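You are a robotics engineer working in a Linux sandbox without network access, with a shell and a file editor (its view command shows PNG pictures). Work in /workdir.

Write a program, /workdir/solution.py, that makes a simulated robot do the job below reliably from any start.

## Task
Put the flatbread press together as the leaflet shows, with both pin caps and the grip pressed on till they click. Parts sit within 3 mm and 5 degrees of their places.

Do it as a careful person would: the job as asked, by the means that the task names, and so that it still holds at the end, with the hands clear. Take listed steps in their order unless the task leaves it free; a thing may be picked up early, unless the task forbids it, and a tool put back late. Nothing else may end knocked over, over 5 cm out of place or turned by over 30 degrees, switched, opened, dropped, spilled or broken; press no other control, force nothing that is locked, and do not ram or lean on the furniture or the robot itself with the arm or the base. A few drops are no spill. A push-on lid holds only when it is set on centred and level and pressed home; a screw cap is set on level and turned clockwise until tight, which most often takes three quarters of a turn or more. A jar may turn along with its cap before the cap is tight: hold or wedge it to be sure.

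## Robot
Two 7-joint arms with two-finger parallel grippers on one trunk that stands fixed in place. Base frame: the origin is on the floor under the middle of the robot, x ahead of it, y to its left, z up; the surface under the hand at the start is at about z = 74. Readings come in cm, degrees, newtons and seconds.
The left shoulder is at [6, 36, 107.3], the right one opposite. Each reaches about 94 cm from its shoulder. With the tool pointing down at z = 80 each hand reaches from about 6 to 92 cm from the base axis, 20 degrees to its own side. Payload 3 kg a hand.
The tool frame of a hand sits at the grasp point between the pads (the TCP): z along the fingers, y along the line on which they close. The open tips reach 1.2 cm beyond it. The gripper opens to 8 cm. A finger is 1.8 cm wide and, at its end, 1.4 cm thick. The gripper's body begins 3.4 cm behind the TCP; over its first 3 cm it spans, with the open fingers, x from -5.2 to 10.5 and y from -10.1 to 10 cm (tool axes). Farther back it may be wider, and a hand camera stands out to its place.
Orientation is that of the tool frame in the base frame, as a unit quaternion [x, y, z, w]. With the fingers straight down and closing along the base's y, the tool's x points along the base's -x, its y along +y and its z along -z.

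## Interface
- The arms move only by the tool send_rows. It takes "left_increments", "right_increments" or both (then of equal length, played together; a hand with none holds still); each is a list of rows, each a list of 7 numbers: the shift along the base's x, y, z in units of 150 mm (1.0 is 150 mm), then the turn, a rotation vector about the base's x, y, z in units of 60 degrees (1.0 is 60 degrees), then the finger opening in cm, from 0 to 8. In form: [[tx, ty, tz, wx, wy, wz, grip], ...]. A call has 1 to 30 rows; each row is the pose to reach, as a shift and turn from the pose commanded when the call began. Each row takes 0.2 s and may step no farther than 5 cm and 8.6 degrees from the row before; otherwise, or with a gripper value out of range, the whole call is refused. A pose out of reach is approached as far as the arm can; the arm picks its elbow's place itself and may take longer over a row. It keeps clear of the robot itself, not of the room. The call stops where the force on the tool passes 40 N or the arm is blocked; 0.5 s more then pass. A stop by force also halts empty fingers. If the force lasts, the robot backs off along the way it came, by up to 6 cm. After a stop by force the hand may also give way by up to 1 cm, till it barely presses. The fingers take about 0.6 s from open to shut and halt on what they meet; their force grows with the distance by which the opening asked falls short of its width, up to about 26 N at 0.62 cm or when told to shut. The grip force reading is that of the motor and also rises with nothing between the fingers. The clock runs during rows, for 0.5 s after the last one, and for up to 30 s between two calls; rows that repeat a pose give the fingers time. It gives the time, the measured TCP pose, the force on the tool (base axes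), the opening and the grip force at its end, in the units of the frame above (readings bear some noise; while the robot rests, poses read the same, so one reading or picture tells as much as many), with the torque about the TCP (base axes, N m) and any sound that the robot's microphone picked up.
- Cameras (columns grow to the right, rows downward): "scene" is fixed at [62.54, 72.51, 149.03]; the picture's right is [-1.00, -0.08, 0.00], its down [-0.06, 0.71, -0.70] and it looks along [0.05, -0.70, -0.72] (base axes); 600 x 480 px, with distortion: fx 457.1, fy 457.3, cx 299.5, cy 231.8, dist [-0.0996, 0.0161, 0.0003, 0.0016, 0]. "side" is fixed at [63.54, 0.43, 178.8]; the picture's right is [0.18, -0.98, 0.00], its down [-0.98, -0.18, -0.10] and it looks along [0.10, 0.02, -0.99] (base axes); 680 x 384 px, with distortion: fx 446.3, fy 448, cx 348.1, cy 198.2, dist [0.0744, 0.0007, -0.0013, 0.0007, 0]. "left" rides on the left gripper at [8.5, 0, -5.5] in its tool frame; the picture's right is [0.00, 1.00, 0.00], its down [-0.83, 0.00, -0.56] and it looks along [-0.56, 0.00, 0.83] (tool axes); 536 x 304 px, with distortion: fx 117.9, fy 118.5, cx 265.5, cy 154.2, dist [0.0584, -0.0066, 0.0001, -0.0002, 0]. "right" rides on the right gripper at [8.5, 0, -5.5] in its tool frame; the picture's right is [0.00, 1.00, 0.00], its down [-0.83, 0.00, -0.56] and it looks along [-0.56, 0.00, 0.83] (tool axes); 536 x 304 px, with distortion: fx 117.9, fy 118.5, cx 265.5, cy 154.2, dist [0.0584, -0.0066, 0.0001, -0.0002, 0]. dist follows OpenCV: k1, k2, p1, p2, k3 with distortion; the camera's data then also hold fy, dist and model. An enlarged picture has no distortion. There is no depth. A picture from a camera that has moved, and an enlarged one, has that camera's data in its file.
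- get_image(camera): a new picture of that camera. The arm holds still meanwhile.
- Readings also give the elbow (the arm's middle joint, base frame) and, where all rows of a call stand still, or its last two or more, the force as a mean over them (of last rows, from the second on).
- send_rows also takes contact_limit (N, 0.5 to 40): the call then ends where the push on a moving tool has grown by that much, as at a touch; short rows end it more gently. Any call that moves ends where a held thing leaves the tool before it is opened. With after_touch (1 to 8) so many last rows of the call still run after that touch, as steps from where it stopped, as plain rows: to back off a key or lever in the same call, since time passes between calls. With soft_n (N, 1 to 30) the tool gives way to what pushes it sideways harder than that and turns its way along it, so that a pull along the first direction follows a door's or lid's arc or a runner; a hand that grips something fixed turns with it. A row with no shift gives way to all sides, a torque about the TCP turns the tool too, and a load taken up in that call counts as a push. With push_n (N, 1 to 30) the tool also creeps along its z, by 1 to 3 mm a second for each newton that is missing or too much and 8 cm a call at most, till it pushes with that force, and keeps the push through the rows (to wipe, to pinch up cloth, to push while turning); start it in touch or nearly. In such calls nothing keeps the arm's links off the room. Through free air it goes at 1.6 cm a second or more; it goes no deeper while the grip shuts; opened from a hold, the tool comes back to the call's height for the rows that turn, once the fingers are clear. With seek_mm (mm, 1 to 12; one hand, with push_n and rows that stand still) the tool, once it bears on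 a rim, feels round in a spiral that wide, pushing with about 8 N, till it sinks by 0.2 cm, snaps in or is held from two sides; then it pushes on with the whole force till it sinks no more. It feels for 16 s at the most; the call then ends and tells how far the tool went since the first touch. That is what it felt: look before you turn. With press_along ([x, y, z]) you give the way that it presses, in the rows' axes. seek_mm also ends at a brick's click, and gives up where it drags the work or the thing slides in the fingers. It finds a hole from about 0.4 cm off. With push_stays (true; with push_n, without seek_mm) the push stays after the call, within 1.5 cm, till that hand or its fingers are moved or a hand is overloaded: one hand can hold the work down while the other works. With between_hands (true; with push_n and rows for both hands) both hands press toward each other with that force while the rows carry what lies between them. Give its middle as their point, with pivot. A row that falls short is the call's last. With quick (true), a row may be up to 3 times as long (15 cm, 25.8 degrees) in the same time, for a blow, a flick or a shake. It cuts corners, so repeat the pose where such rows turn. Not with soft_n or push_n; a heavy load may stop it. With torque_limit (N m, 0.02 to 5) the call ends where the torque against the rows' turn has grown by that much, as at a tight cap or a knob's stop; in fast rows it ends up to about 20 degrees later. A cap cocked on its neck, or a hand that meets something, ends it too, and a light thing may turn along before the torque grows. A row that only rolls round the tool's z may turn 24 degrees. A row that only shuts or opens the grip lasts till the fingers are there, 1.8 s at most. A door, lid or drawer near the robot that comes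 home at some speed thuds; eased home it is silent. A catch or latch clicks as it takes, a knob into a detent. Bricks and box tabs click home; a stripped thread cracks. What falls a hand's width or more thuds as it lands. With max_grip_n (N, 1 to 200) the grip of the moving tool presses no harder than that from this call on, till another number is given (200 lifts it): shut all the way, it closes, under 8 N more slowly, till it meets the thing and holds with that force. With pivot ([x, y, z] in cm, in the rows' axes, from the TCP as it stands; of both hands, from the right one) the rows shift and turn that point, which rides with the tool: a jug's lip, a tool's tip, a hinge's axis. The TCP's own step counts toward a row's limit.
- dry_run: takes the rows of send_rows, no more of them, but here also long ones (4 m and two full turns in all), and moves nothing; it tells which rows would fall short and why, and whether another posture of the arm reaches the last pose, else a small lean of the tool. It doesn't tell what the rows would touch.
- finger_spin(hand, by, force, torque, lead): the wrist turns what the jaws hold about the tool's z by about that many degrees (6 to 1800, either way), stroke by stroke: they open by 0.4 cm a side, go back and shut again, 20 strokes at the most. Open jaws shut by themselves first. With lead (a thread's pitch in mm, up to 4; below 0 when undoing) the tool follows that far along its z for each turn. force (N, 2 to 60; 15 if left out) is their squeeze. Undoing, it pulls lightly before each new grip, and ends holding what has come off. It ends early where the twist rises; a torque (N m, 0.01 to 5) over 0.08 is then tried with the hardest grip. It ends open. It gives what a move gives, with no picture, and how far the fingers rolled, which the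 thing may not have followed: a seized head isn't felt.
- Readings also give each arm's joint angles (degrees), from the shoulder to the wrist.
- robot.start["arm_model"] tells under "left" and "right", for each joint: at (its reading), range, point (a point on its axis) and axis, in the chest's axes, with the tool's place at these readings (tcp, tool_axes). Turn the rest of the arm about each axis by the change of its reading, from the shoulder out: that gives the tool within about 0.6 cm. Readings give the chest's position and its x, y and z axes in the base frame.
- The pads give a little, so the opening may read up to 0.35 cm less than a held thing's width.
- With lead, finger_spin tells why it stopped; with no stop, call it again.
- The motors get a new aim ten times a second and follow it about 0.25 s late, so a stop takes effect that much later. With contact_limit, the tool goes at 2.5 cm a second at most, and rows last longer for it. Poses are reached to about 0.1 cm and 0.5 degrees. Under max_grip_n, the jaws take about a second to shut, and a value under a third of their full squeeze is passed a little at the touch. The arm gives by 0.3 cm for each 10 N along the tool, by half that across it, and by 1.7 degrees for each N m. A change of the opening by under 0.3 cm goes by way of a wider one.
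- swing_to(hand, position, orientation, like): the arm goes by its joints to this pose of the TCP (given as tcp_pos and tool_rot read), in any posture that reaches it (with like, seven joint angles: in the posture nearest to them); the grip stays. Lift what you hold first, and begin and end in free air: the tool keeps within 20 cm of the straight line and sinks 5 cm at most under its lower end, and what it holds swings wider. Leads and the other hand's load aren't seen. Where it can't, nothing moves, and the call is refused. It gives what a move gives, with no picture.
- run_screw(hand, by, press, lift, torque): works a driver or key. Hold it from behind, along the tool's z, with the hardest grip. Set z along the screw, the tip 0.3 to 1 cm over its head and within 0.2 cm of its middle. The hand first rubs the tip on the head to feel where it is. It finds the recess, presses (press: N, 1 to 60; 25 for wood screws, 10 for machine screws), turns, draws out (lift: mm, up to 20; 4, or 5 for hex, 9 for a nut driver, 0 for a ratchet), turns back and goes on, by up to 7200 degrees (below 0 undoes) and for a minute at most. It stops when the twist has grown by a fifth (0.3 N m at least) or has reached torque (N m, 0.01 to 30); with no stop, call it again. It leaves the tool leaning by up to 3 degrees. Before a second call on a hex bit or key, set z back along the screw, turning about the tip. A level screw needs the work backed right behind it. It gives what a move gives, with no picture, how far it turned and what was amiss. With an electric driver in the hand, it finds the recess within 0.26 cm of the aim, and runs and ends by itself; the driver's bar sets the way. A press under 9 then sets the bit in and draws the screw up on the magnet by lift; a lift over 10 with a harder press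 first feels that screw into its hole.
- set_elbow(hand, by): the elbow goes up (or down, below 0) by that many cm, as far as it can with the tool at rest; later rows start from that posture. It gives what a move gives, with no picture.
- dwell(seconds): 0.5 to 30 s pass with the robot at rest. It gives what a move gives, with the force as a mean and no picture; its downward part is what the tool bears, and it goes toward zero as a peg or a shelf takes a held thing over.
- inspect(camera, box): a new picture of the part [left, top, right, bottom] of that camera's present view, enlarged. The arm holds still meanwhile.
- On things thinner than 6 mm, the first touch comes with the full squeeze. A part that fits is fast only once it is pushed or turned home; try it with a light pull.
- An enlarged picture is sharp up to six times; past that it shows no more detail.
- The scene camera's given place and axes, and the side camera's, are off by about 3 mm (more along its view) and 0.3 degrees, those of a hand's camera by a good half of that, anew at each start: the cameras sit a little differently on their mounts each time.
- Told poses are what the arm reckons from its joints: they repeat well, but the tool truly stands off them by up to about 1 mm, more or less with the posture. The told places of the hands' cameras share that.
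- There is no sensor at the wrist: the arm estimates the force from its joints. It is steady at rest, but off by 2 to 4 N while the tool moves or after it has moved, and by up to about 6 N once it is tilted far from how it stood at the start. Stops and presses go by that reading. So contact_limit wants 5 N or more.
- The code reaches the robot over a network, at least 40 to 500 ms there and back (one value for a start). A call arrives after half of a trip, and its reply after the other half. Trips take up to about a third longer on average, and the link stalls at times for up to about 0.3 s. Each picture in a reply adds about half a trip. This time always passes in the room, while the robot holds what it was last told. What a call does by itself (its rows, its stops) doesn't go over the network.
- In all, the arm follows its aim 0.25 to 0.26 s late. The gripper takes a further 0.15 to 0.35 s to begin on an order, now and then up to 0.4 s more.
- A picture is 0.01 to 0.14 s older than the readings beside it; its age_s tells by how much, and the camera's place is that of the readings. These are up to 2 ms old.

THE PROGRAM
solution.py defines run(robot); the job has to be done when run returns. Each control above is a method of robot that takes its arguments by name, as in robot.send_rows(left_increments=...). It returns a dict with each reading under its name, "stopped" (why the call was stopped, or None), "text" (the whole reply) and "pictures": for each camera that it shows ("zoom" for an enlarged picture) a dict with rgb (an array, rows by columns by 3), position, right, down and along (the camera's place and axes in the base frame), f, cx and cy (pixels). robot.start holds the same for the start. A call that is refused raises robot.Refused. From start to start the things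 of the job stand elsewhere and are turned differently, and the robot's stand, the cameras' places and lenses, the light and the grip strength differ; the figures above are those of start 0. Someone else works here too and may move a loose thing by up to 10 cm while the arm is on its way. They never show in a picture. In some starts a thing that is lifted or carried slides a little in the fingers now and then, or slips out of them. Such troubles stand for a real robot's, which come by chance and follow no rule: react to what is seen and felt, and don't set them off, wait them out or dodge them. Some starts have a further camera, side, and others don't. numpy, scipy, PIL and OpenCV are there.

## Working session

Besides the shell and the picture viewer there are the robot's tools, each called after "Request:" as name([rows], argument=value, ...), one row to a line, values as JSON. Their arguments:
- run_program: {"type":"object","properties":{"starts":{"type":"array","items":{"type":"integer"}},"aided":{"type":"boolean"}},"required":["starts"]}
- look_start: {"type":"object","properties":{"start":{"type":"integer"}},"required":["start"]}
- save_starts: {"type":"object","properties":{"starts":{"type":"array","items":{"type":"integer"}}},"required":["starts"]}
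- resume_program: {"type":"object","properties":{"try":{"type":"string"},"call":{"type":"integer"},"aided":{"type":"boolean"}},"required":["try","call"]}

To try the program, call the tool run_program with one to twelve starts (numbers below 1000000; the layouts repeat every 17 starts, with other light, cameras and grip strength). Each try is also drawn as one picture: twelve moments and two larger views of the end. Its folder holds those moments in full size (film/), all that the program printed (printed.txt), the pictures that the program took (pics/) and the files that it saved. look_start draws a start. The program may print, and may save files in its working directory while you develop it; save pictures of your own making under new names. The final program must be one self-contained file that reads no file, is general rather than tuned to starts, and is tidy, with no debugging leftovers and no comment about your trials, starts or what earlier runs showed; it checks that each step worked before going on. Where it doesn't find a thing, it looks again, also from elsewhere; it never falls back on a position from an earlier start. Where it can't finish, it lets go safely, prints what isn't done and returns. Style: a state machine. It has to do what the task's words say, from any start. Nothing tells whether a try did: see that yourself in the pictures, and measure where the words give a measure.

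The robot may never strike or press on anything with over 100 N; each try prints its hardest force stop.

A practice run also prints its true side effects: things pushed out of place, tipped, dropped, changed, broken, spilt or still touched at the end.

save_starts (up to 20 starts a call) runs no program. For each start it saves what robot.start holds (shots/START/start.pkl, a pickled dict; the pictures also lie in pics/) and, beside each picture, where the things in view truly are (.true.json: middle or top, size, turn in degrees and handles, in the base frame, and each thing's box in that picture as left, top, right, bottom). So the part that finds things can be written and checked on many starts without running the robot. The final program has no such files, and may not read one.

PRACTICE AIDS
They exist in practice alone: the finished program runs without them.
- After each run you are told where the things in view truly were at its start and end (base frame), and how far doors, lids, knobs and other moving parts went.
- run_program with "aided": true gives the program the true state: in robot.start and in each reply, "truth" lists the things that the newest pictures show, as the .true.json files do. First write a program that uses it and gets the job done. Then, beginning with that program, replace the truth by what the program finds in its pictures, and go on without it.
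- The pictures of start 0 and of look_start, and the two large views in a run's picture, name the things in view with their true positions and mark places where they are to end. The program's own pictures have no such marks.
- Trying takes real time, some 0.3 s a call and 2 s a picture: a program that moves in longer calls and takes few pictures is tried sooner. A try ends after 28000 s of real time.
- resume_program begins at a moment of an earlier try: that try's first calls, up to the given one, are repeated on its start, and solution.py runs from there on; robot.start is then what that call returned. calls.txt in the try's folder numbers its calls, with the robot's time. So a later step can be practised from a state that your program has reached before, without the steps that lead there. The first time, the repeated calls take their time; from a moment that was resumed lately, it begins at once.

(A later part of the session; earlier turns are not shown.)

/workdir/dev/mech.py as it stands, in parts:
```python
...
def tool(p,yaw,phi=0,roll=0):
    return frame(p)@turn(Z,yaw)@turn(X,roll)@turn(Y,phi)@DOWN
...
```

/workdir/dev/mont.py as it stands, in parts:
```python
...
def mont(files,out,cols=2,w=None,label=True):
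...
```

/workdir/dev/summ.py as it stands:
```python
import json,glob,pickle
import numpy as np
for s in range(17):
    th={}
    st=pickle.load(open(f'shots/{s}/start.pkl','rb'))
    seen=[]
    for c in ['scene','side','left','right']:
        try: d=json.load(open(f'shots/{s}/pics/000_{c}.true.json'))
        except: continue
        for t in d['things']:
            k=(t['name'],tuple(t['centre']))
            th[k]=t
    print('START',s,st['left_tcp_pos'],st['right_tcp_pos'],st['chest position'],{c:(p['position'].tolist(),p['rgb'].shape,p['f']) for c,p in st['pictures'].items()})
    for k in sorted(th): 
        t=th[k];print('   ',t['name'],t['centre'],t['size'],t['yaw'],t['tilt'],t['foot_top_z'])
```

View /workdir/runs/011_start5/film.png

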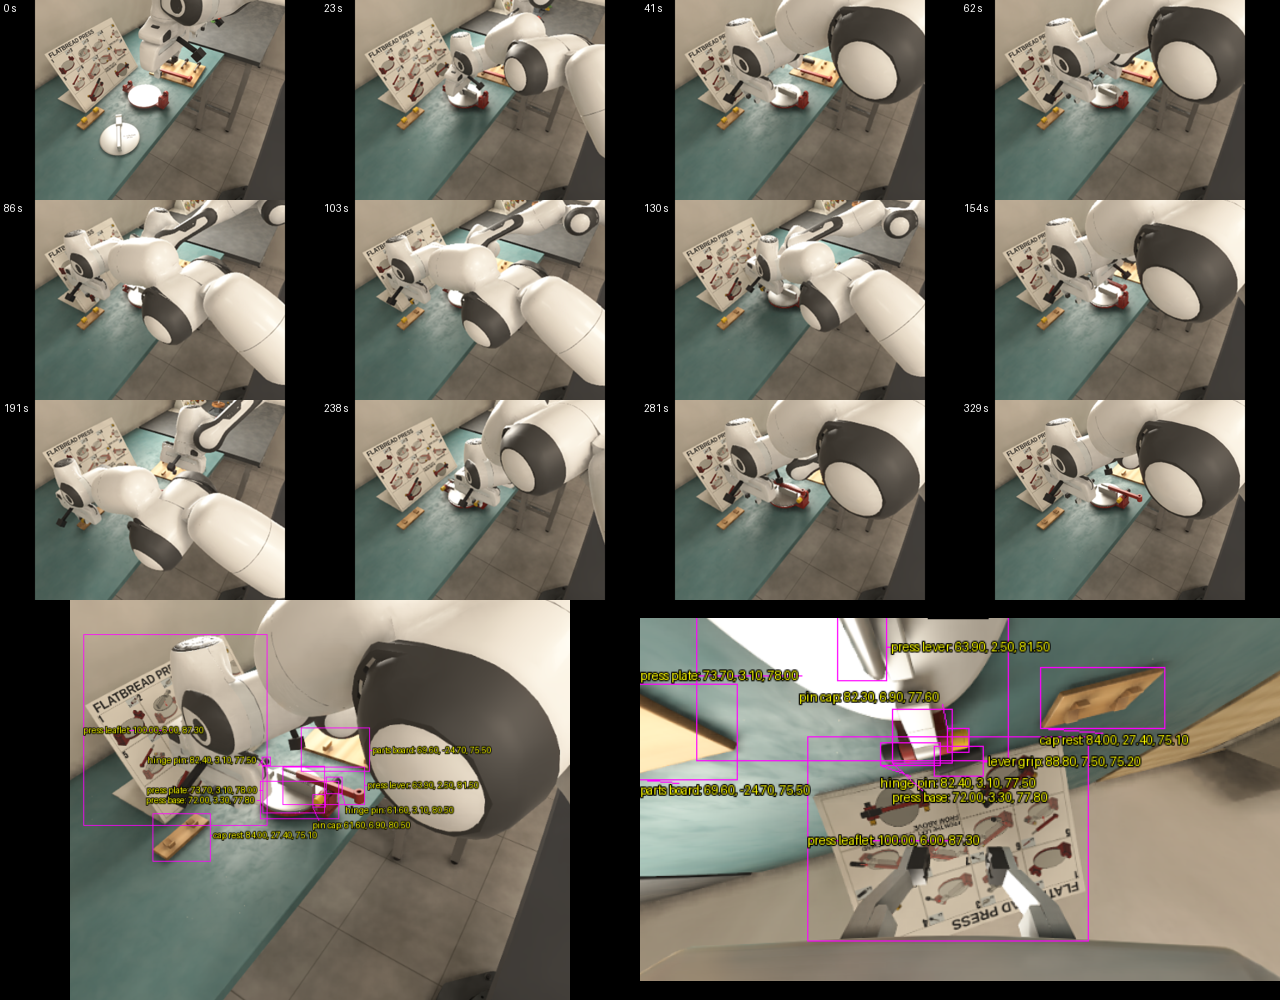

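```bash
cd /workdir
python3 - <<'EOF'
import json,glob
for f in glob.glob('shots/5/pics/*.true.json')+glob.glob('shots/5/*.true.json'):
    d=json.load(open(f))
    for t in (d if isinstance(d,list) else d.get('things',d)):
        if 'leaflet' in str(t): print(f,t)
EOF
cat dev/load.py dev/mont.py dev/pk.py dev/bundle.py; ls runs/011_start5 runs/011_start5/pics | head -60; ls runs/005_start5
```

```text
import glob,sys,pickle,os
sys.path.insert(0,'/workdir/dev')
from mont import mont
for _f in sorted(glob.glob('/workdir/src/*.py')):
    exec(compile(open(_f).read(),_f,'exec'))
np.set_printoptions(precision=3,suppress=True,linewidth=170)
def overlay(pic,solids,others=(),spacing=0.15,im=None):
    if im is None: im=np.clip(pic.rgb,0,255).astype(np.uint8).copy()
    c=Contour(pic,solids,others,0.1,spacing)
    if len(c.points):
        o,t=c.match(np.zeros(len(c.points)),0.03)
        for p,w in zip(c.pixels,t):
            cv2.circle(im,(int(p[0]*16),int(p[1]*16)),12,(0,255,0) if w>0.2 else (255,0,255),-1,cv2.LINE_AA,4)
    return im
import sys
from PIL import Image, ImageDraw
def mont(files,out,cols=2,w=None,label=True):
    ims=[Image.open(f).convert('RGB') if isinstance(f,str) else Image.fromarray(f) for f in files]
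    if w: ims=[i.resize((w,int(i.size[1]*w/i.size[0])),Image.LANCZOS) for i in ims]
    W=max(i.size[0] for i in ims);H=max(i.size[1] for i in ims)
    rows=(len(ims)+cols-1)//cols
    M=Image.new('RGB',(W*cols,H*rows))
    d=ImageDraw.Draw(M)
    for k,i in enumerate(ims):
        M.paste(i,((k%cols)*W,(k//cols)*H))
        if label: d.text(((k%cols)*W+2,(k//cols)*H+2),(files[k][-28:] if isinstance(files[k],str) else str(k)),fill=(255,255,0))
    M.save(out)
if __name__=='__main__':
    mont(sys.argv[4:],sys.argv[1],int(sys.argv[2]),int(sys.argv[3]) or None)
import sys,pickle
sys.path.insert(0,'/workdir/dev')
from mont import mont
out,cols,w,d=sys.argv[1:5]
mont([pickle.load(open(f'{d}/{n}.pkl','rb'))['pictures']['zoom']['rgb'] for n in sys.argv[5:]],out,int(cols),int(w) or None)
exec(open('/workdir/dev/load.py').read())
from scipy.optimize import least_squares
D='runs/005_start5/'
P=dict(bx=72,by=3.5,bw=0,dr=8,dr2=8,dz=2.0,dz0=1.8,db=0.8,fx=10.4,nx=10.4,fz=3.6,nz=6.6,lr=1.1,lo=2.55,li=1.35,tf=12,tn=12,tw=2.55,tz=1.8,pw=1.05,
 px=67.6-1.75*math.cos(math.radians(-48)),py=27.2-1.75*math.sin(math.radians(-48)),pw_=-48,pr=8,pt=0.6,kx=10.4,kz=1.6,kr=1.1,kw=1.3,az=2.2,az0=1.0,rw=0.6,r0=-6.8,r1=3.2,a0=5.8,rz=4.0,
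 lx=69.2-9.95*math.cos(math.radians(5)),ly=-17.2-9.95*math.sin(math.radians(5)),lw=5,lz=77,er=1.1,ew=1.3,barw=0.6,barh=0.6,bare=16.5,tr=0.5,te=20.6,
 n0x=68.3+.28,n0y=-29.4-3.24,n0w=95,nz_=77,hl=0.9,hr=1.0,sr=0.4,se=7.0,
 gx=77.3,gy=-26.5,gw=185,gz=77,gt=0,gr=1.2,gl=3.75,cx=84.1,cy=23.8,cw=-89,cz=76.6,cr=1.0,cl=1.0)
for h in 'LR':
    for k in range(6): P[h+str(k)]=0
def models(p):
    g=type('g',(),p)
    base=[rod((0,0,g.db),(0,0,g.dz0),g.dr,'red'),rod((0,0,g.dz0),(0,0,g.dz),g.dr2,'grey',.03),block((-g.tn,g.tf),(-g.tw,g.tw),(g.db,g.tz),'red',.12)]
    for x,z in((g.fx,g.fz),(-g.nx,g.nz)):
        base.append(block((x-g.pw,x+g.pw),(-g.lo,g.lo),(g.tz,z-.6),'red'))
        for s in(-1,1): base.append(rod((x,s*g.li,z),(x,s*g.lo,z),g.lr,'red'))
    plate=[rod((0,0,0),(0,0,g.pt),g.pr,'grey',.1),rod((g.kx,-g.kw,g.kz),(g.kx,g.kw,g.kz),g.kr,'grey'),block((8,g.kx-.6),(-g.kw,g.kw),(g.az0,g.az),'grey'),block((g.a0,8.2),(-g.kw,g.kw),(g.pt-.2,g.az),'grey'),block((g.r0,g.r1),(-g.rw,g.rw),(g.pt-.1,g.rz),'rib',.12)]
    lever=[rod((0,-g.ew,0),(0,g.ew,0),g.er,'red'),block((.6,g.bare),(-g.barw,g.barw),(-g.barh,g.barh),'red',.12),rod((g.bare,0,0),(g.te,0,0),g.tr,'steel'),rod((g.te,0,0),(g.te+.4,0,0),g.tr-.2,'steel',.15)]
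    pin=[rod((-g.hl,0,0),(g.hl,0,0),g.hr,'black',.1),rod((g.hl,0,0),(g.se,0,0),g.sr,'steel'),rod((g.se,0,0),(g.se+.4,0,0),g.sr-.2,'steel',.1)]
    return dict(base=placed(base,shift(g.bx,g.by,74)@turn(Z,g.bw)),plate=placed(plate,shift(g.px,g.py,74)@turn(Z,g.pw_)),lever=placed(lever,shift(g.lx,g.ly,g.lz)@turn(Z,g.lw)),
      pin=placed(pin,shift(g.n0x,g.n0y,g.nz_)@turn(Z,g.n0w)),grip=placed([rod((-g.gl,0,0),(g.gl,0,0),g.gr,'black',.1)],shift(g.gx,g.gy,g.gz)@turn(Z,g.gw)@turn(Y,g.gt)),
      cap=placed([rod((-g.cl,0,0),(g.cl,0,0),g.cr,'yellow')],shift(g.cx,g.cy,g.cz)@turn(Z,g.cw)))
M=np.array([[0,1,0],[-.8269,0,-.5623],[-.5623,0,.8269]]).T
views=[];cur=None
for l in open(D+'printed.txt'):
    n=l.split()[0]
    if n in('left','right'):cur=n[0].upper();continue
    if n.startswith('pad'):break
    part={'near':'base','far':'base','disc':'base','knuckle':'plate','tang':'lever','eye':'lever'}.get(n[:-1],n[:-1])
    d=pickle.load(open(D+n+'.pkl','rb'))['pictures']['zoom']
    views.append((n,cur,part,d))
    if n.startswith('lever'): views+= [(n,cur,'pin',d),(n,cur,'grip',d)]
def cam(p,h,d):
    T=Picture.told_pose(d)
    return T@frame(M.T@[p[h+str(k)] for k in range(3)])@turn([p[h+str(k)] for k in range(3,6)],1)
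FING=[block((-1.1,1.1),(s*3.9,s*5.5),(-1.2,1.4),'black') for s in(-1,1)]+[block((-1.2,1.2),(s*4.6,s*6.9),(-3.5,-1),'grey') for s in(-1,1)]+[block((-2,2),(-10,10),(-6,-3.4),'grey')]
keys=list(P);P0=dict(P);P.update(L0=.1,L1=.06,L2=.21,R0=.11,R1=-.04,R2=.25)
for width in(.2,.15,.1,.08,.06,.05,.05):
    m=models(P);obs=[];ims=[]
    for n,h,part,d in views:
        T=cam(P,h,d);pic=Picture(d,T,screens=placed(FING,T@inverse(frame((8.5,0,-5.45),M))))
        oth=[s for k in m if k!=part for s in m[k]]
        c=Contour(pic,m[part],oth,2.5*width,.2)
        if len(c.points)<5: continue
        o,t=c.match(np.zeros(len(c.points)),width)
        q=c.points+o[:,None]*c.normals
        tg=np.cross(c.normals,c.points-pic.eye);n3=unit(np.cross(q-pic.eye,tg));n3*=np.sign((n3*c.normals).sum(1))[:,None]
        k=t>.15
        obs.append((h,part,d,n3[k]@T[:3,:3],c.owner[k],np.sqrt(t[k]),n))
        if width==.05: ims.append(overlay(pic,m[part],oth))
    def res(x,split=False):
        p=dict(zip(keys,x));m=models(p);out=[]
        for h,part,d,nc,own,w,_ in obs:
            T=cam(p,h,d);n=nc@T[:3,:3].T;r=np.zeros(len(n))
            for i in set(own):
                s=m[part][i];k=own==i;l=np.abs(n[k]@s.pose[:3,:3]);hb=s.half-s.bevel
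                r[k]=n[k]@(s.pose[:3,3]-T[:3,3])+s.bevel+(l[:,0]*hb[0]+np.hypot(l[:,1],l[:,2])*hb[1] if s.is_round else l@hb)
            out.append(r*w/.03)
        if split: return out
        sig=lambda k:(.05 if k[1] in'345' else .1) if k[0] in 'LR' else .005 if k in('bx','by','bw') else 1
        out.append(np.array([(p[k]-P0[k])/sig(k) for k in keys]))
        out.append(np.repeat([(p[k]-P0[k])/.03 for k in('nz','lz','cz','nz_','gz')],100))
        return np.concatenate(out)
    r=least_squares(res,[P[k] for k in keys],loss='soft_l1',max_nfev=4)
    P=dict(zip(keys,r.x))
print({k:round(float(v),3) for k,v in P.items()})
print([(o[-1],round(float(np.std(e)*.03),3)) for o,e in zip(obs,res(r.x,True))])
pickle.dump(([o[-1] for o in obs],ims),open('/tmp/ims.pkl','wb'))
sel=['pin1','tang0','grip2','far6','disc3','far4','plate0','plate1','knuckle2']
names=[o[-1] for o in obs]
mont([ims[names.index(n)] for n in sel],'/tmp/m.png',3)
runs/011_start5:
calls.txt
film
film.png
pics
printed.txt
solution.py

runs/011_start5/pics:
000_left.json
000_left.png
000_right.json
000_right.png
000_scene.json
000_scene.png
000_side.json
000_side.png
069_zoom.json
069_zoom.png
084_zoom.json
084_zoom.png
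093_zoom.json
093_zoom.png
094_zoom.json
094_zoom.png
095_zoom.json
095_zoom.png
117_zoom.json
117_zoom.png
121_zoom.json
121_zoom.png
125_zoom.json
125_zoom.png
142_zoom.json
142_zoom.png
158_zoom.json
158_zoom.png
171_zoom.json
171_zoom.png
179_zoom.json
179_zoom.png
180_zoom.json
180_zoom.png
181_zoom.json
181_zoom.png
228_zoom.json
228_zoom.png
232_zoom.json
232_zoom.png
235_zoom.json
235_zoom.png
249_zoom.json
249_zoom.png
250_zoom.json
250_zoom.png
293_zoom.json
293_zoom.png
calls.txt
cap0.pkl
cap1.pkl
cap2.pkl
disc0.pkl
disc1.pkl
disc2.pkl
disc3.pkl
eye0.pkl
eye1.pkl
eye2.pkl
far0.pkl
far1.pkl
far2.pkl
far3.pkl
far4.pkl
far5.pkl
far6.pkl
film
film.png
grip0.pkl
grip1.pkl
grip2.pkl
knuckle0.pkl
knuckle1.pkl
knuckle2.pkl
lever0.pkl
lever1.pkl
lever2.pkl
near0.pkl
near1.pkl
near2.pkl
near3.pkl
near4.pkl
near5.pkl
near6.pkl
pad0.pkl
pad1.pkl
pad2.pkl
pad3.pkl
pad4.pkl
pad5.pkl
pad6.pkl
pad7.pkl
pics
pin0.pkl
pin1.pkl
pin2.pkl
plate0.pkl
plate1.pkl
plate2.pkl
printed.txt
solution.py
tang0.pkl
tang1.pkl
tang2.pkl
```

```bash
cd /workdir && python3 dev/summ.py | cut -c1-260
```

```text
START 0 [58.33, 24.47, 108.43] [62.66, -21.45, 107.71] [-0.01, -0.0, 107.3] {'scene': ([62.54, 72.51, 149.03], (480, 600, 3), 457.1), 'right': ([54.13, -21.44, 113.11], (304, 536, 3), 117.9), 'left': ([49.74, 24.51, 113.9], (304, 536, 3), 117.9), 'side': ([63.
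    cap rest [83.3, 27.3, 75.1] [13.0, 4.4, 2.1] -91.0 0 [74.0, 76.1]
    hinge pin [65.2, -18.5, 77.0] [2.0, 2.0, 8.3] -123.0 90 [76.0, 78.0]
    hinge pin [71.9, -21.9, 77.0] [2.0, 2.0, 8.3] -123.0 90 [76.0, 78.0]
    lever grip [81.1, -24.4, 77.0] [2.4, 2.4, 7.5] -117.0 91 [75.7, 78.2]
    parts board [75.5, -18.7, 75.5] [21.0, 25.5, 2.9] -117.0 0 [74.0, 76.9]
    pin cap [83.2, 23.8, 76.6] [2.0, 2.0, 2.0] 89.0 90 [75.6, 77.6]
    pin cap [83.3, 30.8, 76.6] [2.0, 2.0, 2.0] 89.0 90 [75.6, 77.6]
    press base [72.0, 8.5, 77.8] [16.0, 24.0, 7.7] -90.0 0 [74.0, 81.7]
    press lever [79.2, -12.1, 77.0] [2.6, 2.2, 22.1] -117.0 90 [75.9, 78.1]
    press plate [68.3, 33.1, 76.0] [16.0, 19.5, 4.0] -96.0 0 [74.0, 78.0]
START 1 [34.83, 66.54, 102.34] [61.89, -24.07, 100.83] [0.01, -0.0, 107.28] {'scene': ([13.67, 97.32, 193.66], (480, 600, 3), 600.3), 'right': ([53.42, -24.07, 106.23], (304, 536, 3), 117.9), 'left': ([26.4, 66.49, 107.81], (304, 536, 3), 117.9), 'side': ([25.
    hinge pin [69.8, -28.2, 77.0] [2.0, 2.0, 8.3] -74.0 90 [76.0, 78.0]
    hinge pin [76.8, -25.4, 77.0] [2.0, 2.0, 8.3] -74.0 90 [76.0, 78.0]
    lever grip [84.6, -20.1, 77.0] [2.4, 2.4, 7.5] -68.0 91 [75.7, 78.2]
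    parts board [76.7, -20.6, 75.5] [21.0, 25.5, 2.9] -68.0 0 [74.0, 76.9]
    pin cap [82.0, 38.2, 76.6] [2.0, 2.0, 2.0] 109.0 90 [75.6, 77.6]
    pin cap [84.3, 31.6, 76.6] [2.0, 2.0, 2.0] 109.0 90 [75.6, 77.6]
    press base [72.0, 8.5, 77.8] [16.0, 24.0, 7.7] -90.0 0 [74.0, 81.7]
    press lever [74.1, -13.5, 77.0] [2.6, 2.2, 22.1] -68.0 90 [75.9, 78.1]
    press plate [65.0, 30.5, 76.0] [16.0, 19.5, 4.0] 161.0 0 [74.0, 78.0]
START 2 [49.37, 29.01, 104.61] [56.77, -25.21, 101.13] [0.01, -0.02, 107.31] {'scene': ([45.04, 6.67, 182.31], (480, 600, 3), 546.0), 'right': ([48.32, -25.23, 106.54], (304, 536, 3), 117.9), 'left': ([40.94, 29.06, 110.09], (304, 536, 3), 117.9), 'side': ([88
    hinge pin [63.6, -24.3, 77.0] [2.0, 2.0, 8.3] -102.0 90 [76.0, 78.0]
    hinge pin [71.0, -25.3, 77.0] [2.0, 2.0, 8.3] -102.0 90 [76.0, 78.0]
    lever grip [80.4, -24.3, 77.0] [2.4, 2.4, 7.5] -97.0 91 [75.7, 78.2]
    parts board [73.3, -21.0, 75.5] [21.0, 25.5, 2.9] -97.0 0 [74.0, 76.9]
    pin cap [84.7, 30.0, 76.6] [2.0, 2.0, 2.0] 86.0 90 [75.6, 77.6]
    pin cap [85.3, 37.0, 76.6] [2.0, 2.0, 2.0] 86.0 90 [75.6, 77.6]
    press base [72.0, 8.5, 77.8] [16.0, 24.0, 7.7] -90.0 0 [74.0, 81.7]
    press lever [74.4, -13.5, 77.0] [2.6, 2.2, 22.1] -97.0 90 [75.9, 78.1]
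    press plate [65.5, 36.7, 76.0] [16.0, 19.5, 4.0] 145.0 0 [74.0, 78.0]
START 3 [33.04, 68.12, 102.01] [66.02, -18.11, 103.75] [0.0, 0.0, 107.3] {'scene': ([43.72, 109.22, 143.05], (480, 600, 3), 600.3), 'right': ([57.52, -18.14, 109.13], (304, 536, 3), 117.9), 'left': ([24.6, 68.14, 107.49], (304, 536, 3), 117.9), 'side': ([48.43
    hinge pin [60.5, -17.5, 77.0] [2.0, 2.0, 8.3] -104.0 90 [76.0, 78.0]
    hinge pin [67.9, -18.6, 77.0] [2.0, 2.0, 8.3] -104.0 90 [76.0, 78.0]
    lever grip [77.4, -17.9, 77.0] [2.4, 2.4, 7.5] -98.0 91 [75.7, 78.2]
    parts board [70.3, -14.4, 75.5] [21.0, 25.5, 2.9] -98.0 0 [74.0, 76.9]
    pin cap [85.5, 31.9, 76.6] [2.0, 2.0, 2.0] 86.0 90 [75.6, 77.6]
    pin cap [85.9, 38.9, 76.6] [2.0, 2.0, 2.0] 86.0 90 [75.6, 77.6]
    press base [72.0, 13.5, 77.8] [16.0, 24.0, 7.7] -90.0 0 [74.0, 81.7]
    press lever [71.6, -7.0, 77.0] [2.6, 2.2, 22.1] -98.0 90 [75.9, 78.1]
    press plate [68.0, 37.7, 76.0] [16.0, 19.5, 4.0] 103.0 0 [74.0, 78.0]
START 4 [34.33, 66.95, 103.83] [60.11, -16.58, 105.11] [0.02, 0.01, 107.28] {'scene': ([31.52, 86.29, 163.63], (480, 600, 3), 599.6), 'right': ([51.61, -16.63, 110.5], (304, 536, 3), 117.9), 'left': ([25.88, 66.89, 109.3], (304, 536, 3), 117.9), 'side': ([40.3
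    hinge pin [64.1, -18.9, 77.0] [2.0, 2.0, 8.3] -99.0 90 [76.0, 78.0]
    hinge pin [71.6, -19.4, 77.0] [2.0, 2.0, 8.3] -99.0 90 [76.0, 78.0]
    lever grip [81.0, -17.8, 77.0] [2.4, 2.4, 7.5] -93.0 91 [75.7, 78.2]
    parts board [73.6, -14.9, 75.5] [21.0, 25.5, 2.9] -93.0 0 [74.0, 76.9]
    pin cap [84.7, 25.4, 76.6] [2.0, 2.0, 2.0] 89.0 90 [75.6, 77.6]
    pin cap [84.8, 32.4, 76.6] [2.0, 2.0, 2.0] 89.0 90 [75.6, 77.6]
    press base [72.0, 8.5, 77.8] [16.0, 24.0, 7.7] -90.0 0 [74.0, 81.7]
    press lever [74.2, -7.4, 77.0] [2.6, 2.2, 22.1] -93.0 90 [75.9, 78.1]
    press plate [69.1, 34.8, 76.0] [16.0, 19.5, 4.0] -86.0 0 [74.0, 78.0]
START 5 [51.73, 18.08, 108.53] [61.14, -27.12, 98.9] [0.0, -0.0, 107.28] {'scene': ([25.62, 62.21, 143.07], (480, 600, 3), 508.4), 'right': ([52.64, -27.12, 104.31], (304, 536, 3), 117.9), 'left': ([43.2, 18.12, 114.04], (304, 536, 3), 117.9), 'side': ([78.44,
    hinge pin [60.8, -30.1, 77.0] [2.0, 2.0, 8.3] -90.0 90 [76.0, 78.0]
    hinge pin [68.3, -29.4, 77.0] [2.0, 2.0, 8.3] -90.0 90 [76.0, 78.0]
    lever grip [77.3, -26.5, 77.0] [2.4, 2.4, 7.5] -85.0 91 [75.7, 78.2]
    parts board [69.6, -24.7, 75.5] [21.0, 25.5, 2.9] -85.0 0 [74.0, 76.9]
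    pin cap [84.0, 30.8, 76.6] [2.0, 2.0, 2.0] 91.0 90 [75.6, 77.6]
    pin cap [84.1, 23.8, 76.6] [2.0, 2.0, 2.0] 91.0 90 [75.6, 77.6]
    press base [72.0, 3.5, 77.8] [16.0, 24.0, 7.7] -90.0 0 [74.0, 81.7]
    press lever [69.2, -17.2, 77.0] [2.6, 2.2, 22.1] -85.0 90 [75.9, 78.1]
    press plate [67.6, 27.2, 76.0] [16.0, 19.5, 4.0] -138.0 0 [74.0, 78.0]
START 6 [53.59, 30.11, 103.29] [60.73, -21.09, 101.85] [0.0, 0.01, 107.31] {'scene': ([98.68, 66.18, 150.88], (480, 600, 3), 487.2), 'right': ([52.21, -21.08, 107.22], (304, 536, 3), 117.9), 'left': ([45.02, 30.15, 108.78], (304, 536, 3), 117.9), 'side': ([44.
    cap rest [83.9, 34.2, 75.1] [13.0, 4.4, 2.1] -83.0 0 [74.0, 76.1]
    hinge pin [62.4, -18.5, 77.0] [2.0, 2.0, 8.3] -98.0 90 [76.0, 78.0]
    hinge pin [69.9, -18.9, 77.0] [2.0, 2.0, 8.3] -98.0 90 [76.0, 78.0]
    lever grip [79.2, -17.3, 77.0] [2.4, 2.4, 7.5] -93.0 91 [75.7, 78.2]
    parts board [71.9, -14.4, 75.5] [21.0, 25.5, 2.9] -93.0 0 [74.0, 76.9]
    pin cap [83.4, 37.6, 76.6] [2.0, 2.0, 2.0] 97.0 90 [75.6, 77.6]
    pin cap [84.3, 30.7, 76.6] [2.0, 2.0, 2.0] 97.0 90 [75.6, 77.6]
    press base [72.0, 13.5, 77.8] [16.0, 24.0, 7.7] -90.0 0 [74.0, 81.7]
    press lever [72.5, -7.0, 77.0] [2.6, 2.2, 22.1] -93.0 90 [75.9, 78.1]
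    press plate [66.5, 38.3, 76.0] [16.0, 19.5, 4.0] -96.0 0 [74.0, 78.0]
START 7 [46.32, 23.07, 99.19] [59.55, -29.44, 108.89] [-0.0, -0.01, 107.31] {'scene': ([59.8, 72.93, 141.85], (480, 600, 3), 467.2), 'right': ([51.0, -29.44, 114.28], (304, 536, 3), 117.9), 'left': ([37.75, 23.09, 104.7], (304, 536, 3), 117.9), 'side': ([46.52
    cap rest [81.3, 23.0, 75.1] [13.0, 4.4, 2.1] -90.0 0 [74.0, 76.1]
    hinge pin [63.1, -27.4, 77.0] [2.0, 2.0, 8.3] -82.0 90 [76.0, 78.0]
    hinge pin [70.4, -25.7, 77.0] [2.0, 2.0, 8.3] -82.0 90 [76.0, 78.0]
    lever grip [78.9, -21.7, 77.0] [2.4, 2.4, 7.5] -77.0 91 [75.7, 78.2]
    parts board [71.1, -20.9, 75.5] [21.0, 25.5, 2.9] -77.0 0 [74.0, 76.9]
    pin cap [81.2, 26.5, 76.6] [2.0, 2.0, 2.0] 90.0 90 [75.6, 77.6]
    pin cap [81.3, 19.5, 76.6] [2.0, 2.0, 2.0] 90.0 90 [75.6, 77.6]
    press base [72.0, 3.5, 77.8] [16.0, 24.0, 7.7] -90.0 0 [74.0, 81.7]
    press lever [69.6, -13.6, 77.0] [2.6, 2.2, 22.1] -77.0 90 [75.9, 78.1]
    press plate [66.6, 28.5, 76.0] [16.0, 19.5, 4.0] -3.0 0 [74.0, 78.0]
START 8 [59.89, 23.12, 100.68] [47.32, -20.67, 102.0] [-0.01, 0.01, 107.3] {'scene': ([50.11, -0.07, 176.88], (480, 600, 3), 508.6), 'right': ([38.8, -20.69, 107.41], (304, 536, 3), 117.9), 'left': ([51.36, 23.06, 106.16], (304, 536, 3), 117.9), 'side': ([25.3
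    cap rest [85.1, 27.0, 75.1] [13.0, 4.4, 2.1] -95.0 0 [74.0, 76.1]
    hinge pin [63.6, -23.2, 77.0] [2.0, 2.0, 8.3] -114.0 90 [76.0, 78.0]
    hinge pin [70.7, -25.7, 77.0] [2.0, 2.0, 8.3] -114.0 90 [76.0, 78.0]
    lever grip [80.1, -26.8, 77.0] [2.4, 2.4, 7.5] -109.0 91 [75.7, 78.2]
    parts board [73.8, -21.9, 75.5] [21.0, 25.5, 2.9] -109.0 0 [74.0, 76.9]
    pin cap [84.8, 23.5, 76.6] [2.0, 2.0, 2.0] 85.0 90 [75.6, 77.6]
    pin cap [85.4, 30.4, 76.6] [2.0, 2.0, 2.0] 85.0 90 [75.6, 77.6]
    press base [72.0, 3.5, 77.8] [16.0, 24.0, 7.7] -90.0 0 [74.0, 81.7]
    press lever [76.4, -14.9, 77.0] [2.6, 2.2, 22.1] -109.0 90 [75.9, 78.1]
    press plate [66.9, 27.5, 76.0] [16.0, 19.5, 4.0] 126.0 0 [74.0, 78.0]
START 9 [59.51, 22.97, 105.83] [54.03, -20.99, 103.83] [0.0, -0.01, 107.3] {'scene': ([56.15, -74.41, 137.06], (480, 600, 3), 500.1), 'right': ([45.53, -20.93, 109.19], (304, 536, 3), 117.9), 'left': ([51.01, 23.03, 111.31], (304, 536, 3), 117.9), 'side': ([52
    cap rest [83.9, 17.3, 75.1] [13.0, 4.4, 2.1] -96.0 0 [74.0, 76.1]
    hinge pin [61.8, -29.1, 77.0] [2.0, 2.0, 8.3] -110.0 90 [76.0, 78.0]
    hinge pin [69.1, -31.0, 77.0] [2.0, 2.0, 8.3] -110.0 90 [76.0, 78.0]
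    lever grip [78.6, -31.4, 77.0] [2.4, 2.4, 7.5] -105.0 91 [75.7, 78.2]
    parts board [72.0, -27.0, 75.5] [21.0, 25.5, 2.9] -105.0 0 [74.0, 76.9]
    pin cap [83.5, 13.8, 76.6] [2.0, 2.0, 2.0] 84.0 90 [75.6, 77.6]
    pin cap [84.3, 20.7, 76.6] [2.0, 2.0, 2.0] 84.0 90 [75.6, 77.6]
    press base [72.0, -1.5, 77.8] [16.0, 24.0, 7.7] -90.0 0 [74.0, 81.7]
    press lever [74.1, -19.8, 77.0] [2.6, 2.2, 22.1] -105.0 90 [75.9, 78.1]
    press plate [69.2, 30.1, 76.0] [16.0, 19.5, 4.0] 6.0 0 [74.0, 78.0]
START 10 [58.4, 33.3, 103.52] [53.23, -9.65, 106.95] [-0.01, 0.0, 107.32] {'scene': ([1.96, 60.81, 121.5], (480, 600, 3), 526.4), 'right': ([44.75, -9.64, 112.32], (304, 536, 3), 117.9), 'left': ([49.9, 33.36, 109.0], (304, 536, 3), 117.9), 'side': ([53.96, -1
    cap rest [85.6, 36.7, 75.1] [13.0, 4.4, 2.1] -93.0 0 [74.0, 76.1]
    hinge pin [65.0, -17.5, 77.0] [2.0, 2.0, 8.3] -96.0 90 [76.0, 78.0]
    hinge pin [72.5, -17.6, 77.0] [2.0, 2.0, 8.3] -96.0 90 [76.0, 78.0]
    lever grip [81.8, -15.6, 77.0] [2.4, 2.4, 7.5] -90.0 91 [75.7, 78.2]
    parts board [74.3, -13.1, 75.5] [21.0, 25.5, 2.9] -90.0 0 [74.0, 76.9]
    pin cap [85.4, 33.2, 76.6] [2.0, 2.0, 2.0] 87.0 90 [75.6, 77.6]
    pin cap [85.8, 40.2, 76.6] [2.0, 2.0, 2.0] 87.0 90 [75.6, 77.6]
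    press base [72.0, 13.5, 77.8] [16.0, 24.0, 7.7] -90.0 0 [74.0, 81.7]
    press lever [74.5, -5.6, 77.0] [2.6, 2.2, 22.1] -90.0 90 [75.9, 78.1]
    press plate [67.6, 39.0, 76.0] [16.0, 19.5, 4.0] 71.0 0 [74.0, 78.0]
START 11 [38.62, 62.4, 99.11] [54.24, -26.39, 107.61] [0.0, -0.0, 107.3] {'scene': ([38.74, 94.59, 148.96], (480, 600, 3), 597.4), 'right': ([45.73, -26.35, 113.01], (304, 536, 3), 117.9), 'left': ([30.04, 62.45, 104.59], (304, 536, 3), 117.9), 'side': ([50.61
    hinge pin [60.7, -34.4, 77.0] [2.0, 2.0, 8.3] -99.0 90 [76.0, 78.0]
    hinge pin [68.2, -34.9, 77.0] [2.0, 2.0, 8.3] -99.0 90 [76.0, 78.0]
    lever grip [77.6, -33.5, 77.0] [2.4, 2.4, 7.5] -94.0 91 [75.7, 78.2]
    parts board [70.3, -30.5, 75.5] [21.0, 25.5, 2.9] -94.0 0 [74.0, 76.9]
    pin cap [84.3, 27.4, 76.6] [2.0, 2.0, 2.0] 93.0 90 [75.6, 77.6]
    pin cap [84.7, 20.4, 76.6] [2.0, 2.0, 2.0] 93.0 90 [75.6, 77.6]
    press base [72.0, -1.5, 77.8] [16.0, 24.0, 7.7] -90.0 0 [74.0, 81.7]
    press lever [71.0, -23.0, 77.0] [2.6, 2.2, 22.1] -94.0 90 [75.9, 78.1]
    press plate [67.2, 26.3, 76.0] [16.0, 19.5, 4.0] -45.0 0 [74.0, 78.0]
START 12 [37.41, 63.88, 99.6] [35.92, -65.39, 102.75] [-0.01, 0.0, 107.31] {'scene': ([10.92, 48.76, 183.74], (480, 600, 3), 600.3), 'right': ([27.45, -65.39, 108.15], (304, 536, 3), 117.9), 'left': ([28.98, 63.85, 105.07], (304, 536, 3), 117.9), 'side': ([39.
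    hinge pin [67.1, -26.2, 77.0] [2.0, 2.0, 8.3] -109.0 90 [76.0, 78.0]
    hinge pin [74.4, -27.9, 77.0] [2.0, 2.0, 8.3] -109.0 90 [76.0, 78.0]
    lever grip [83.9, -28.0, 77.0] [2.4, 2.4, 7.5] -103.0 91 [75.7, 78.2]
    pin cap [83.1, 24.1, 76.6] [2.0, 2.0, 2.0] 103.0 90 [75.6, 77.6]
    pin cap [84.6, 17.3, 76.6] [2.0, 2.0, 2.0] 103.0 90 [75.6, 77.6]
    press lever [79.0, -16.6, 77.0] [2.6, 2.2, 22.1] -103.0 90 [75.9, 78.1]
    press plate [67.0, 25.9, 76.0] [16.0, 19.5, 4.0] -158.0 0 [74.0, 78.0]
START 13 [58.6, 23.13, 104.28] [50.24, -18.67, 104.52] [-0.0, -0.01, 107.3] {'scene': ([56.15, -1.81, 183.64], (480, 600, 3), 523.5), 'right': ([41.76, -18.68, 109.95], (304, 536, 3), 117.9), 'left': ([50.12, 23.15, 109.8], (304, 536, 3), 117.9), 'side': ([54.
    cap rest [83.5, 26.1, 75.1] [13.0, 4.4, 2.1] -97.0 0 [74.0, 76.1]
    hinge pin [67.9, -31.5, 77.0] [2.0, 2.0, 8.3] -75.0 90 [76.0, 78.0]
    hinge pin [75.0, -28.9, 77.0] [2.0, 2.0, 8.3] -75.0 90 [76.0, 78.0]
    lever grip [82.9, -23.7, 77.0] [2.4, 2.4, 7.5] -69.0 91 [75.7, 78.2]
    parts board [75.0, -24.0, 75.5] [21.0, 25.5, 2.9] -69.0 0 [74.0, 76.9]
    pin cap [83.1, 22.6, 76.6] [2.0, 2.0, 2.0] 83.0 90 [75.6, 77.6]
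    pin cap [83.9, 29.6, 76.6] [2.0, 2.0, 2.0] 83.0 90 [75.6, 77.6]
    press base [72.0, 3.5, 77.8] [16.0, 24.0, 7.7] -90.0 0 [74.0, 81.7]
    press lever [72.6, -16.9, 77.0] [2.6, 2.2, 22.1] -69.0 90 [75.9, 78.1]
    press plate [68.4, 36.3, 76.0] [16.0, 19.5, 4.0] 162.0 0 [74.0, 78.0]
START 14 [44.2, 74.31, 99.59] [58.09, -22.32, 107.41] [0.01, 0.01, 107.28] {'scene': ([35.48, 82.19, 171.75], (480, 600, 3), 600.3), 'right': ([49.6, -22.29, 112.8], (304, 536, 3), 117.9), 'left': ([35.7, 74.39, 105.08], (304, 536, 3), 117.9), 'side': ([69.87,
    cap bar [64.2, 105.5, 74.6] [2.4, 8.4, 1.2] -90.0 0 [74.0, 75.2]
    hinge pin [72.0, -30.7, 77.0] [2.0, 2.0, 8.3] -69.0 90 [76.0, 78.0]
    hinge pin [78.8, -27.4, 77.0] [2.0, 2.0, 8.3] -69.0 90 [76.0, 78.0]
    lever grip [86.2, -21.5, 77.0] [2.4, 2.4, 7.5] -64.0 91 [75.7, 78.2]
    parts board [78.3, -22.6, 75.5] [21.0, 25.5, 2.9] -64.0 0 [74.0, 76.9]
    pin cap [83.4, 26.3, 76.6] [2.0, 2.0, 2.0] 64.0 90 [75.6, 77.6]
    pin cap [86.5, 32.6, 76.6] [2.0, 2.0, 2.0] 64.0 90 [75.6, 77.6]
    press base [72.0, 3.5, 77.8] [16.0, 24.0, 7.7] -90.0 0 [74.0, 81.7]
    press lever [75.2, -15.7, 77.0] [2.6, 2.2, 22.1] -64.0 90 [75.9, 78.1]
    press plate [68.8, 33.4, 76.0] [16.0, 19.5, 4.0] -170.0 0 [74.0, 78.0]
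START 15 [54.29, 17.28, 103.57] [52.43, -29.08, 102.99] [0.01, -0.0, 107.29] {'scene': ([49.13, -56.36, 157.31], (480, 600, 3), 477.6), 'right': ([43.89, -29.11, 108.39], (304, 536, 3), 117.9), 'left': ([45.77, 17.23, 109.07], (304, 536, 3), 117.9), 'side': ([
    cap rest [86.2, 28.7, 75.1] [13.0, 4.4, 2.1] -108.0 0 [74.0, 76.1]
    hinge pin [65.6, -30.2, 77.0] [2.0, 2.0, 8.3] -103.0 90 [76.0, 78.0]
    hinge pin [73.1, -31.2, 77.0] [2.0, 2.0, 8.3] -103.0 90 [76.0, 78.0]
    lever grip [82.5, -30.4, 77.0] [2.4, 2.4, 7.5] -98.0 91 [75.7, 78.2]
    parts board [75.4, -26.9, 75.5] [21.0, 25.5, 2.9] -98.0 0 [74.0, 76.9]
    pin cap [85.1, 25.3, 76.6] [2.0, 2.0, 2.0] 72.0 90 [75.6, 77.6]
    pin cap [87.3, 32.0, 76.6] [2.0, 2.0, 2.0] 72.0 90 [75.6, 77.6]
    press base [72.0, 3.5, 77.8] [16.0, 24.0, 7.7] -90.0 0 [74.0, 81.7]
    press lever [76.6, -19.5, 77.0] [2.6, 2.2, 22.1] -98.0 90 [75.9, 78.1]
    press plate [64.0, 26.9, 76.0] [16.0, 19.5, 4.0] 122.0 0 [74.0, 78.0]
START 16 [63.18, 20.22, 100.24] [49.04, -23.32, 105.52] [-0.01, 0.0, 107.29] {'scene': ([38.33, -49.73, 156.81], (480, 600, 3), 521.0), 'right': ([40.59, -23.32, 110.93], (304, 536, 3), 117.9), 'left': ([54.74, 20.22, 105.75], (304, 536, 3), 117.9), 'side': ([
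    cap rest [84.5, 19.0, 75.1] [13.0, 4.4, 2.1] -83.0 0 [74.0, 76.1]
    hinge pin [64.1, -27.2, 77.0] [2.0, 2.0, 8.3] -107.0 90 [76.0, 78.0]
    hinge pin [71.4, -28.7, 77.0] [2.0, 2.0, 8.3] -107.0 90 [76.0, 78.0]
    lever grip [80.9, -28.6, 77.0] [2.4, 2.4, 7.5] -102.0 91 [75.7, 78.2]
    parts board [74.0, -24.6, 75.5] [21.0, 25.5, 2.9] -102.0 0 [74.0, 76.9]
    pin cap [84.1, 22.5, 76.6] [2.0, 2.0, 2.0] 97.0 90 [75.6, 77.6]
    pin cap [85.0, 15.6, 76.6] [2.0, 2.0, 2.0] 97.0 90 [75.6, 77.6]
    press base [72.0, -1.5, 77.8] [16.0, 24.0, 7.7] -90.0 0 [74.0, 81.7]
    press lever [75.8, -17.3, 77.0] [2.6, 2.2, 22.1] -102.0 90 [75.9, 78.1]
    press plate [66.6, 19.6, 76.0] [16.0, 19.5, 4.0] -93.0 0 [74.0, 78.0]
```

```bash
cd /workdir && cat > dev/layouts.py <<'EOF'
import pickle,glob
def load(n):
    return pickle.load(open(glob.glob(f'/workdir/runs/00[89]_start{n}/data.pkl')[0],'rb'))
def things(d):
    out={}
    for k,v in d.items():
        for t in (v.get('truth') or []) if isinstance(v,dict) else []:
            out[(t['name'],round(t['centre'][0]/3),round(t['centre'][1]/3))]=t
    res=[]
    for t in out.values():
        if not any(u['name']==t['name'] and abs(u['centre'][0]-t['centre'][0])+abs(u['centre'][1]-t['centre'][1])<2 for u in res): res.append(t)
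    return res
if __name__=='__main__':
    allt={}
    for n in range(17,34):
        d=load(n);T=things(d);allt[n%17]=T
        print(n%17,[(t['name'],t['centre'],t['size'],t['yaw']) for t in T if 'leaf' in t['name'] or 'rest' in t['name']],[ (t['name'],t['centre']) for t in T if not any(k in t['name'] for k in('press','pin','rest','grip','board'))])
    pickle.dump(allt,open('/workdir/dev/layouts.pkl','wb'))
    print(T[0])
EOF
python3 dev/layouts.py; python3 - <<'EOF'
import sys;sys.path.insert(0,'/workdir/dev')
from layouts import *;from mont import mont
ims=[]
for n in (22,20,31):
    d=load(n)
    for k in('left_survey','right_survey'): ims.append(d[k]['pictures']['zoom']['rgb'])
d=load(22);print(d['high']['pictures'].keys())
ims.append(d['left_fingers']['pictures']['zoom']['rgb']);ims.append(list(d['high']['pictures'].values())[0]['rgb'])
mont(ims,'/tmp/m.png',2)
EOF
```

```text
0 [('cap rest', [83.3, 27.3, 75.1], [13.0, 4.4, 2.1], -91.0)] []
1 [('cap rest', [83.2, 34.9, 75.1], [13.0, 4.4, 2.1], -71.0), ('press leaflet', [100.1, 18.8, 87.3], [42.0, 19.3, 26.5], -89.0)] []
2 [('cap rest', [85.0, 33.5, 75.1], [13.0, 4.4, 2.1], -94.0)] []
3 [('cap rest', [85.7, 35.4, 75.1], [13.0, 4.4, 2.1], -94.0)] []
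4 [('cap rest', [84.8, 29.0, 75.1], [13.0, 4.4, 2.1], -91.0), ('press leaflet', [105.5, 1.7, 87.3], [42.0, 19.3, 26.5], -106.0)] []
5 [('cap rest', [84.0, 27.3, 75.1], [13.0, 4.4, 2.1], -89.0), ('press leaflet', [99.0, 6.1, 87.3], [42.0, 19.3, 26.5], -87.0)] []
6 [('cap rest', [83.9, 34.1, 75.1], [13.0, 4.4, 2.1], -83.0), ('press leaflet', [101.1, 6.6, 87.3], [42.0, 19.3, 26.5], -87.0)] []
7 [('cap rest', [81.3, 23.0, 75.1], [13.0, 4.4, 2.1], -90.0)] []
8 [('cap rest', [85.1, 27.0, 75.1], [13.0, 4.4, 2.1], -95.0), ('press leaflet', [102.3, 5.7, 87.3], [42.0, 19.3, 26.5], -95.0)] []
9 [('cap rest', [83.9, 17.3, 75.1], [13.0, 4.4, 2.1], -96.0), ('press leaflet', [103.4, -7.0, 87.3], [42.0, 19.3, 26.5], -88.0)] []
10 [('cap rest', [85.6, 36.7, 75.1], [13.0, 4.4, 2.1], -93.0), ('press leaflet', [105.3, 8.3, 87.3], [42.0, 19.3, 26.5], -72.0)] []
11 [('cap rest', [84.5, 23.9, 75.1], [13.0, 4.4, 2.1], -87.0), ('press leaflet', [104.2, -9.7, 87.3], [42.0, 19.3, 26.5], -105.0)] []
12 [('cap rest', [83.9, 20.8, 75.1], [13.0, 4.4, 2.1], -77.0), ('press leaflet', [105.9, 7.0, 87.3], [42.0, 19.3, 26.5], -83.0)] []
13 [('cap rest', [83.5, 26.1, 75.1], [13.0, 4.4, 2.1], -97.0)] []
14 [('cap rest', [84.9, 29.4, 75.1], [13.0, 4.4, 2.1], -116.0)] []
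15 [('cap rest', [86.2, 28.6, 75.1], [13.0, 4.4, 2.1], -108.0), ('press leaflet', [104.0, -4.8, 87.3], [42.0, 19.3, 26.5], -86.0)] []
16 [('cap rest', [84.5, 19.0, 75.1], [13.0, 4.4, 2.1], -83.0), ('press leaflet', [107.3, -7.5, 87.3], [42.0, 19.3, 26.5], -99.0)] []
{'name': 'press plate', 'centre': [66.6, 19.6, 76.0], 'size': [16.0, 19.5, 4.0], 'yaw': -93.0, 'tilt': 0, 'foot_top_z': [74.0, 78.0]}
dict_keys(['zoom'])
```

View /tmp/m.png

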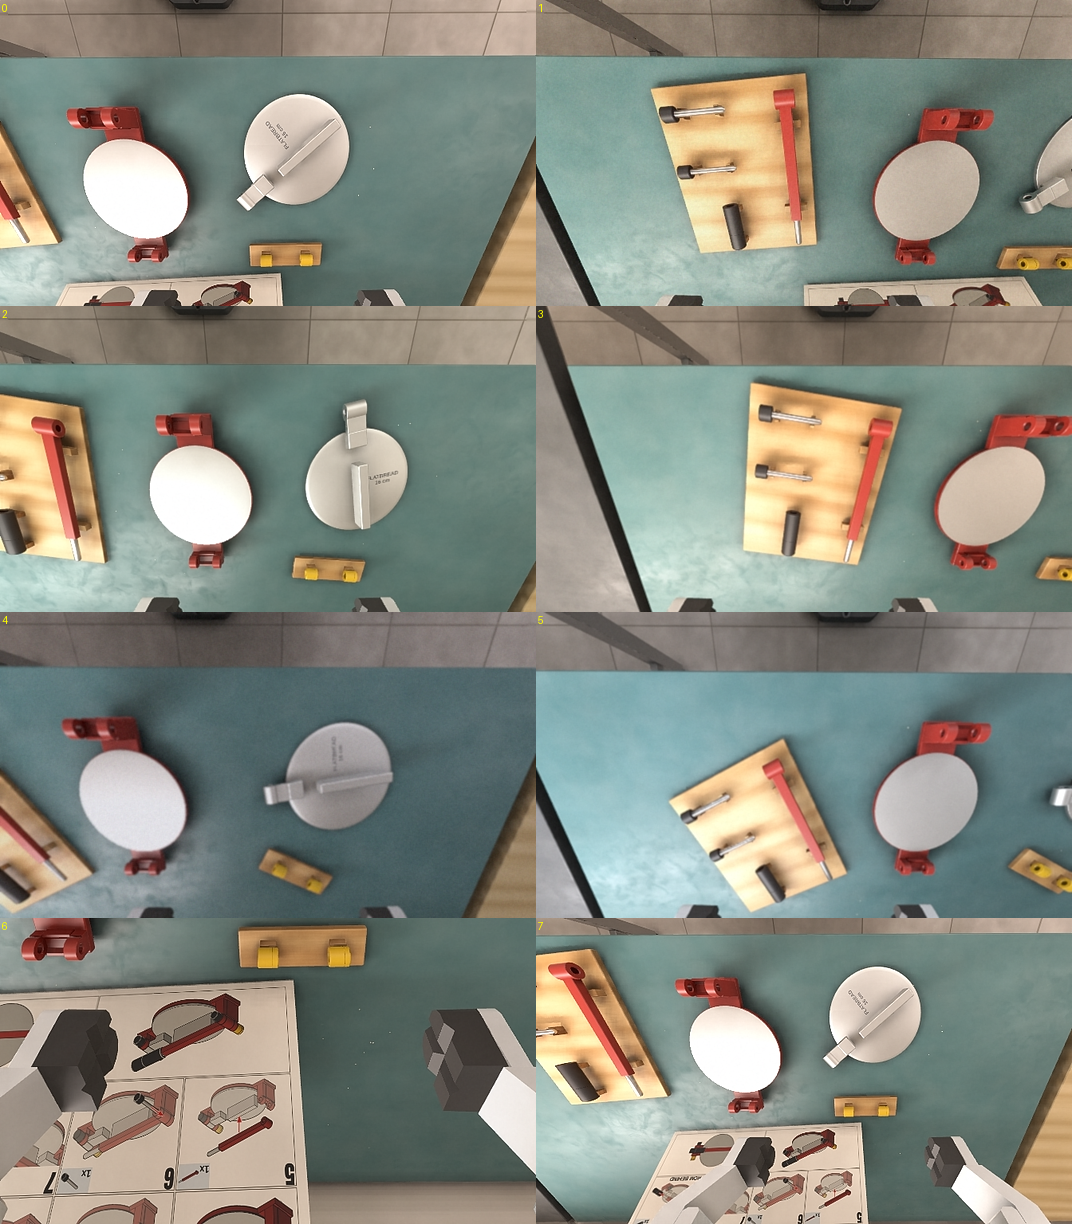

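```bash
cd /workdir && python3 - <<'EOF'
import sys,pickle;sys.path.insert(0,'/workdir/dev')
from mont import mont
import numpy as np
from PIL import Image
ims=[pickle.load(open(f'runs/005_start5/{n}.pkl','rb'))['pictures']['zoom']['rgb'] for n in 'grip0 grip1 grip2 cap0 cap1 cap2 pin0 pin1 pin2'.split()]
ims+=[np.array(Image.open(f'runs/011_start5/pics/{n}_zoom.png').convert('RGB')) for n in('094','095','250')]
mont(ims,'/tmp/m.png',3,440)
EOF
```

```text
(no output)
```

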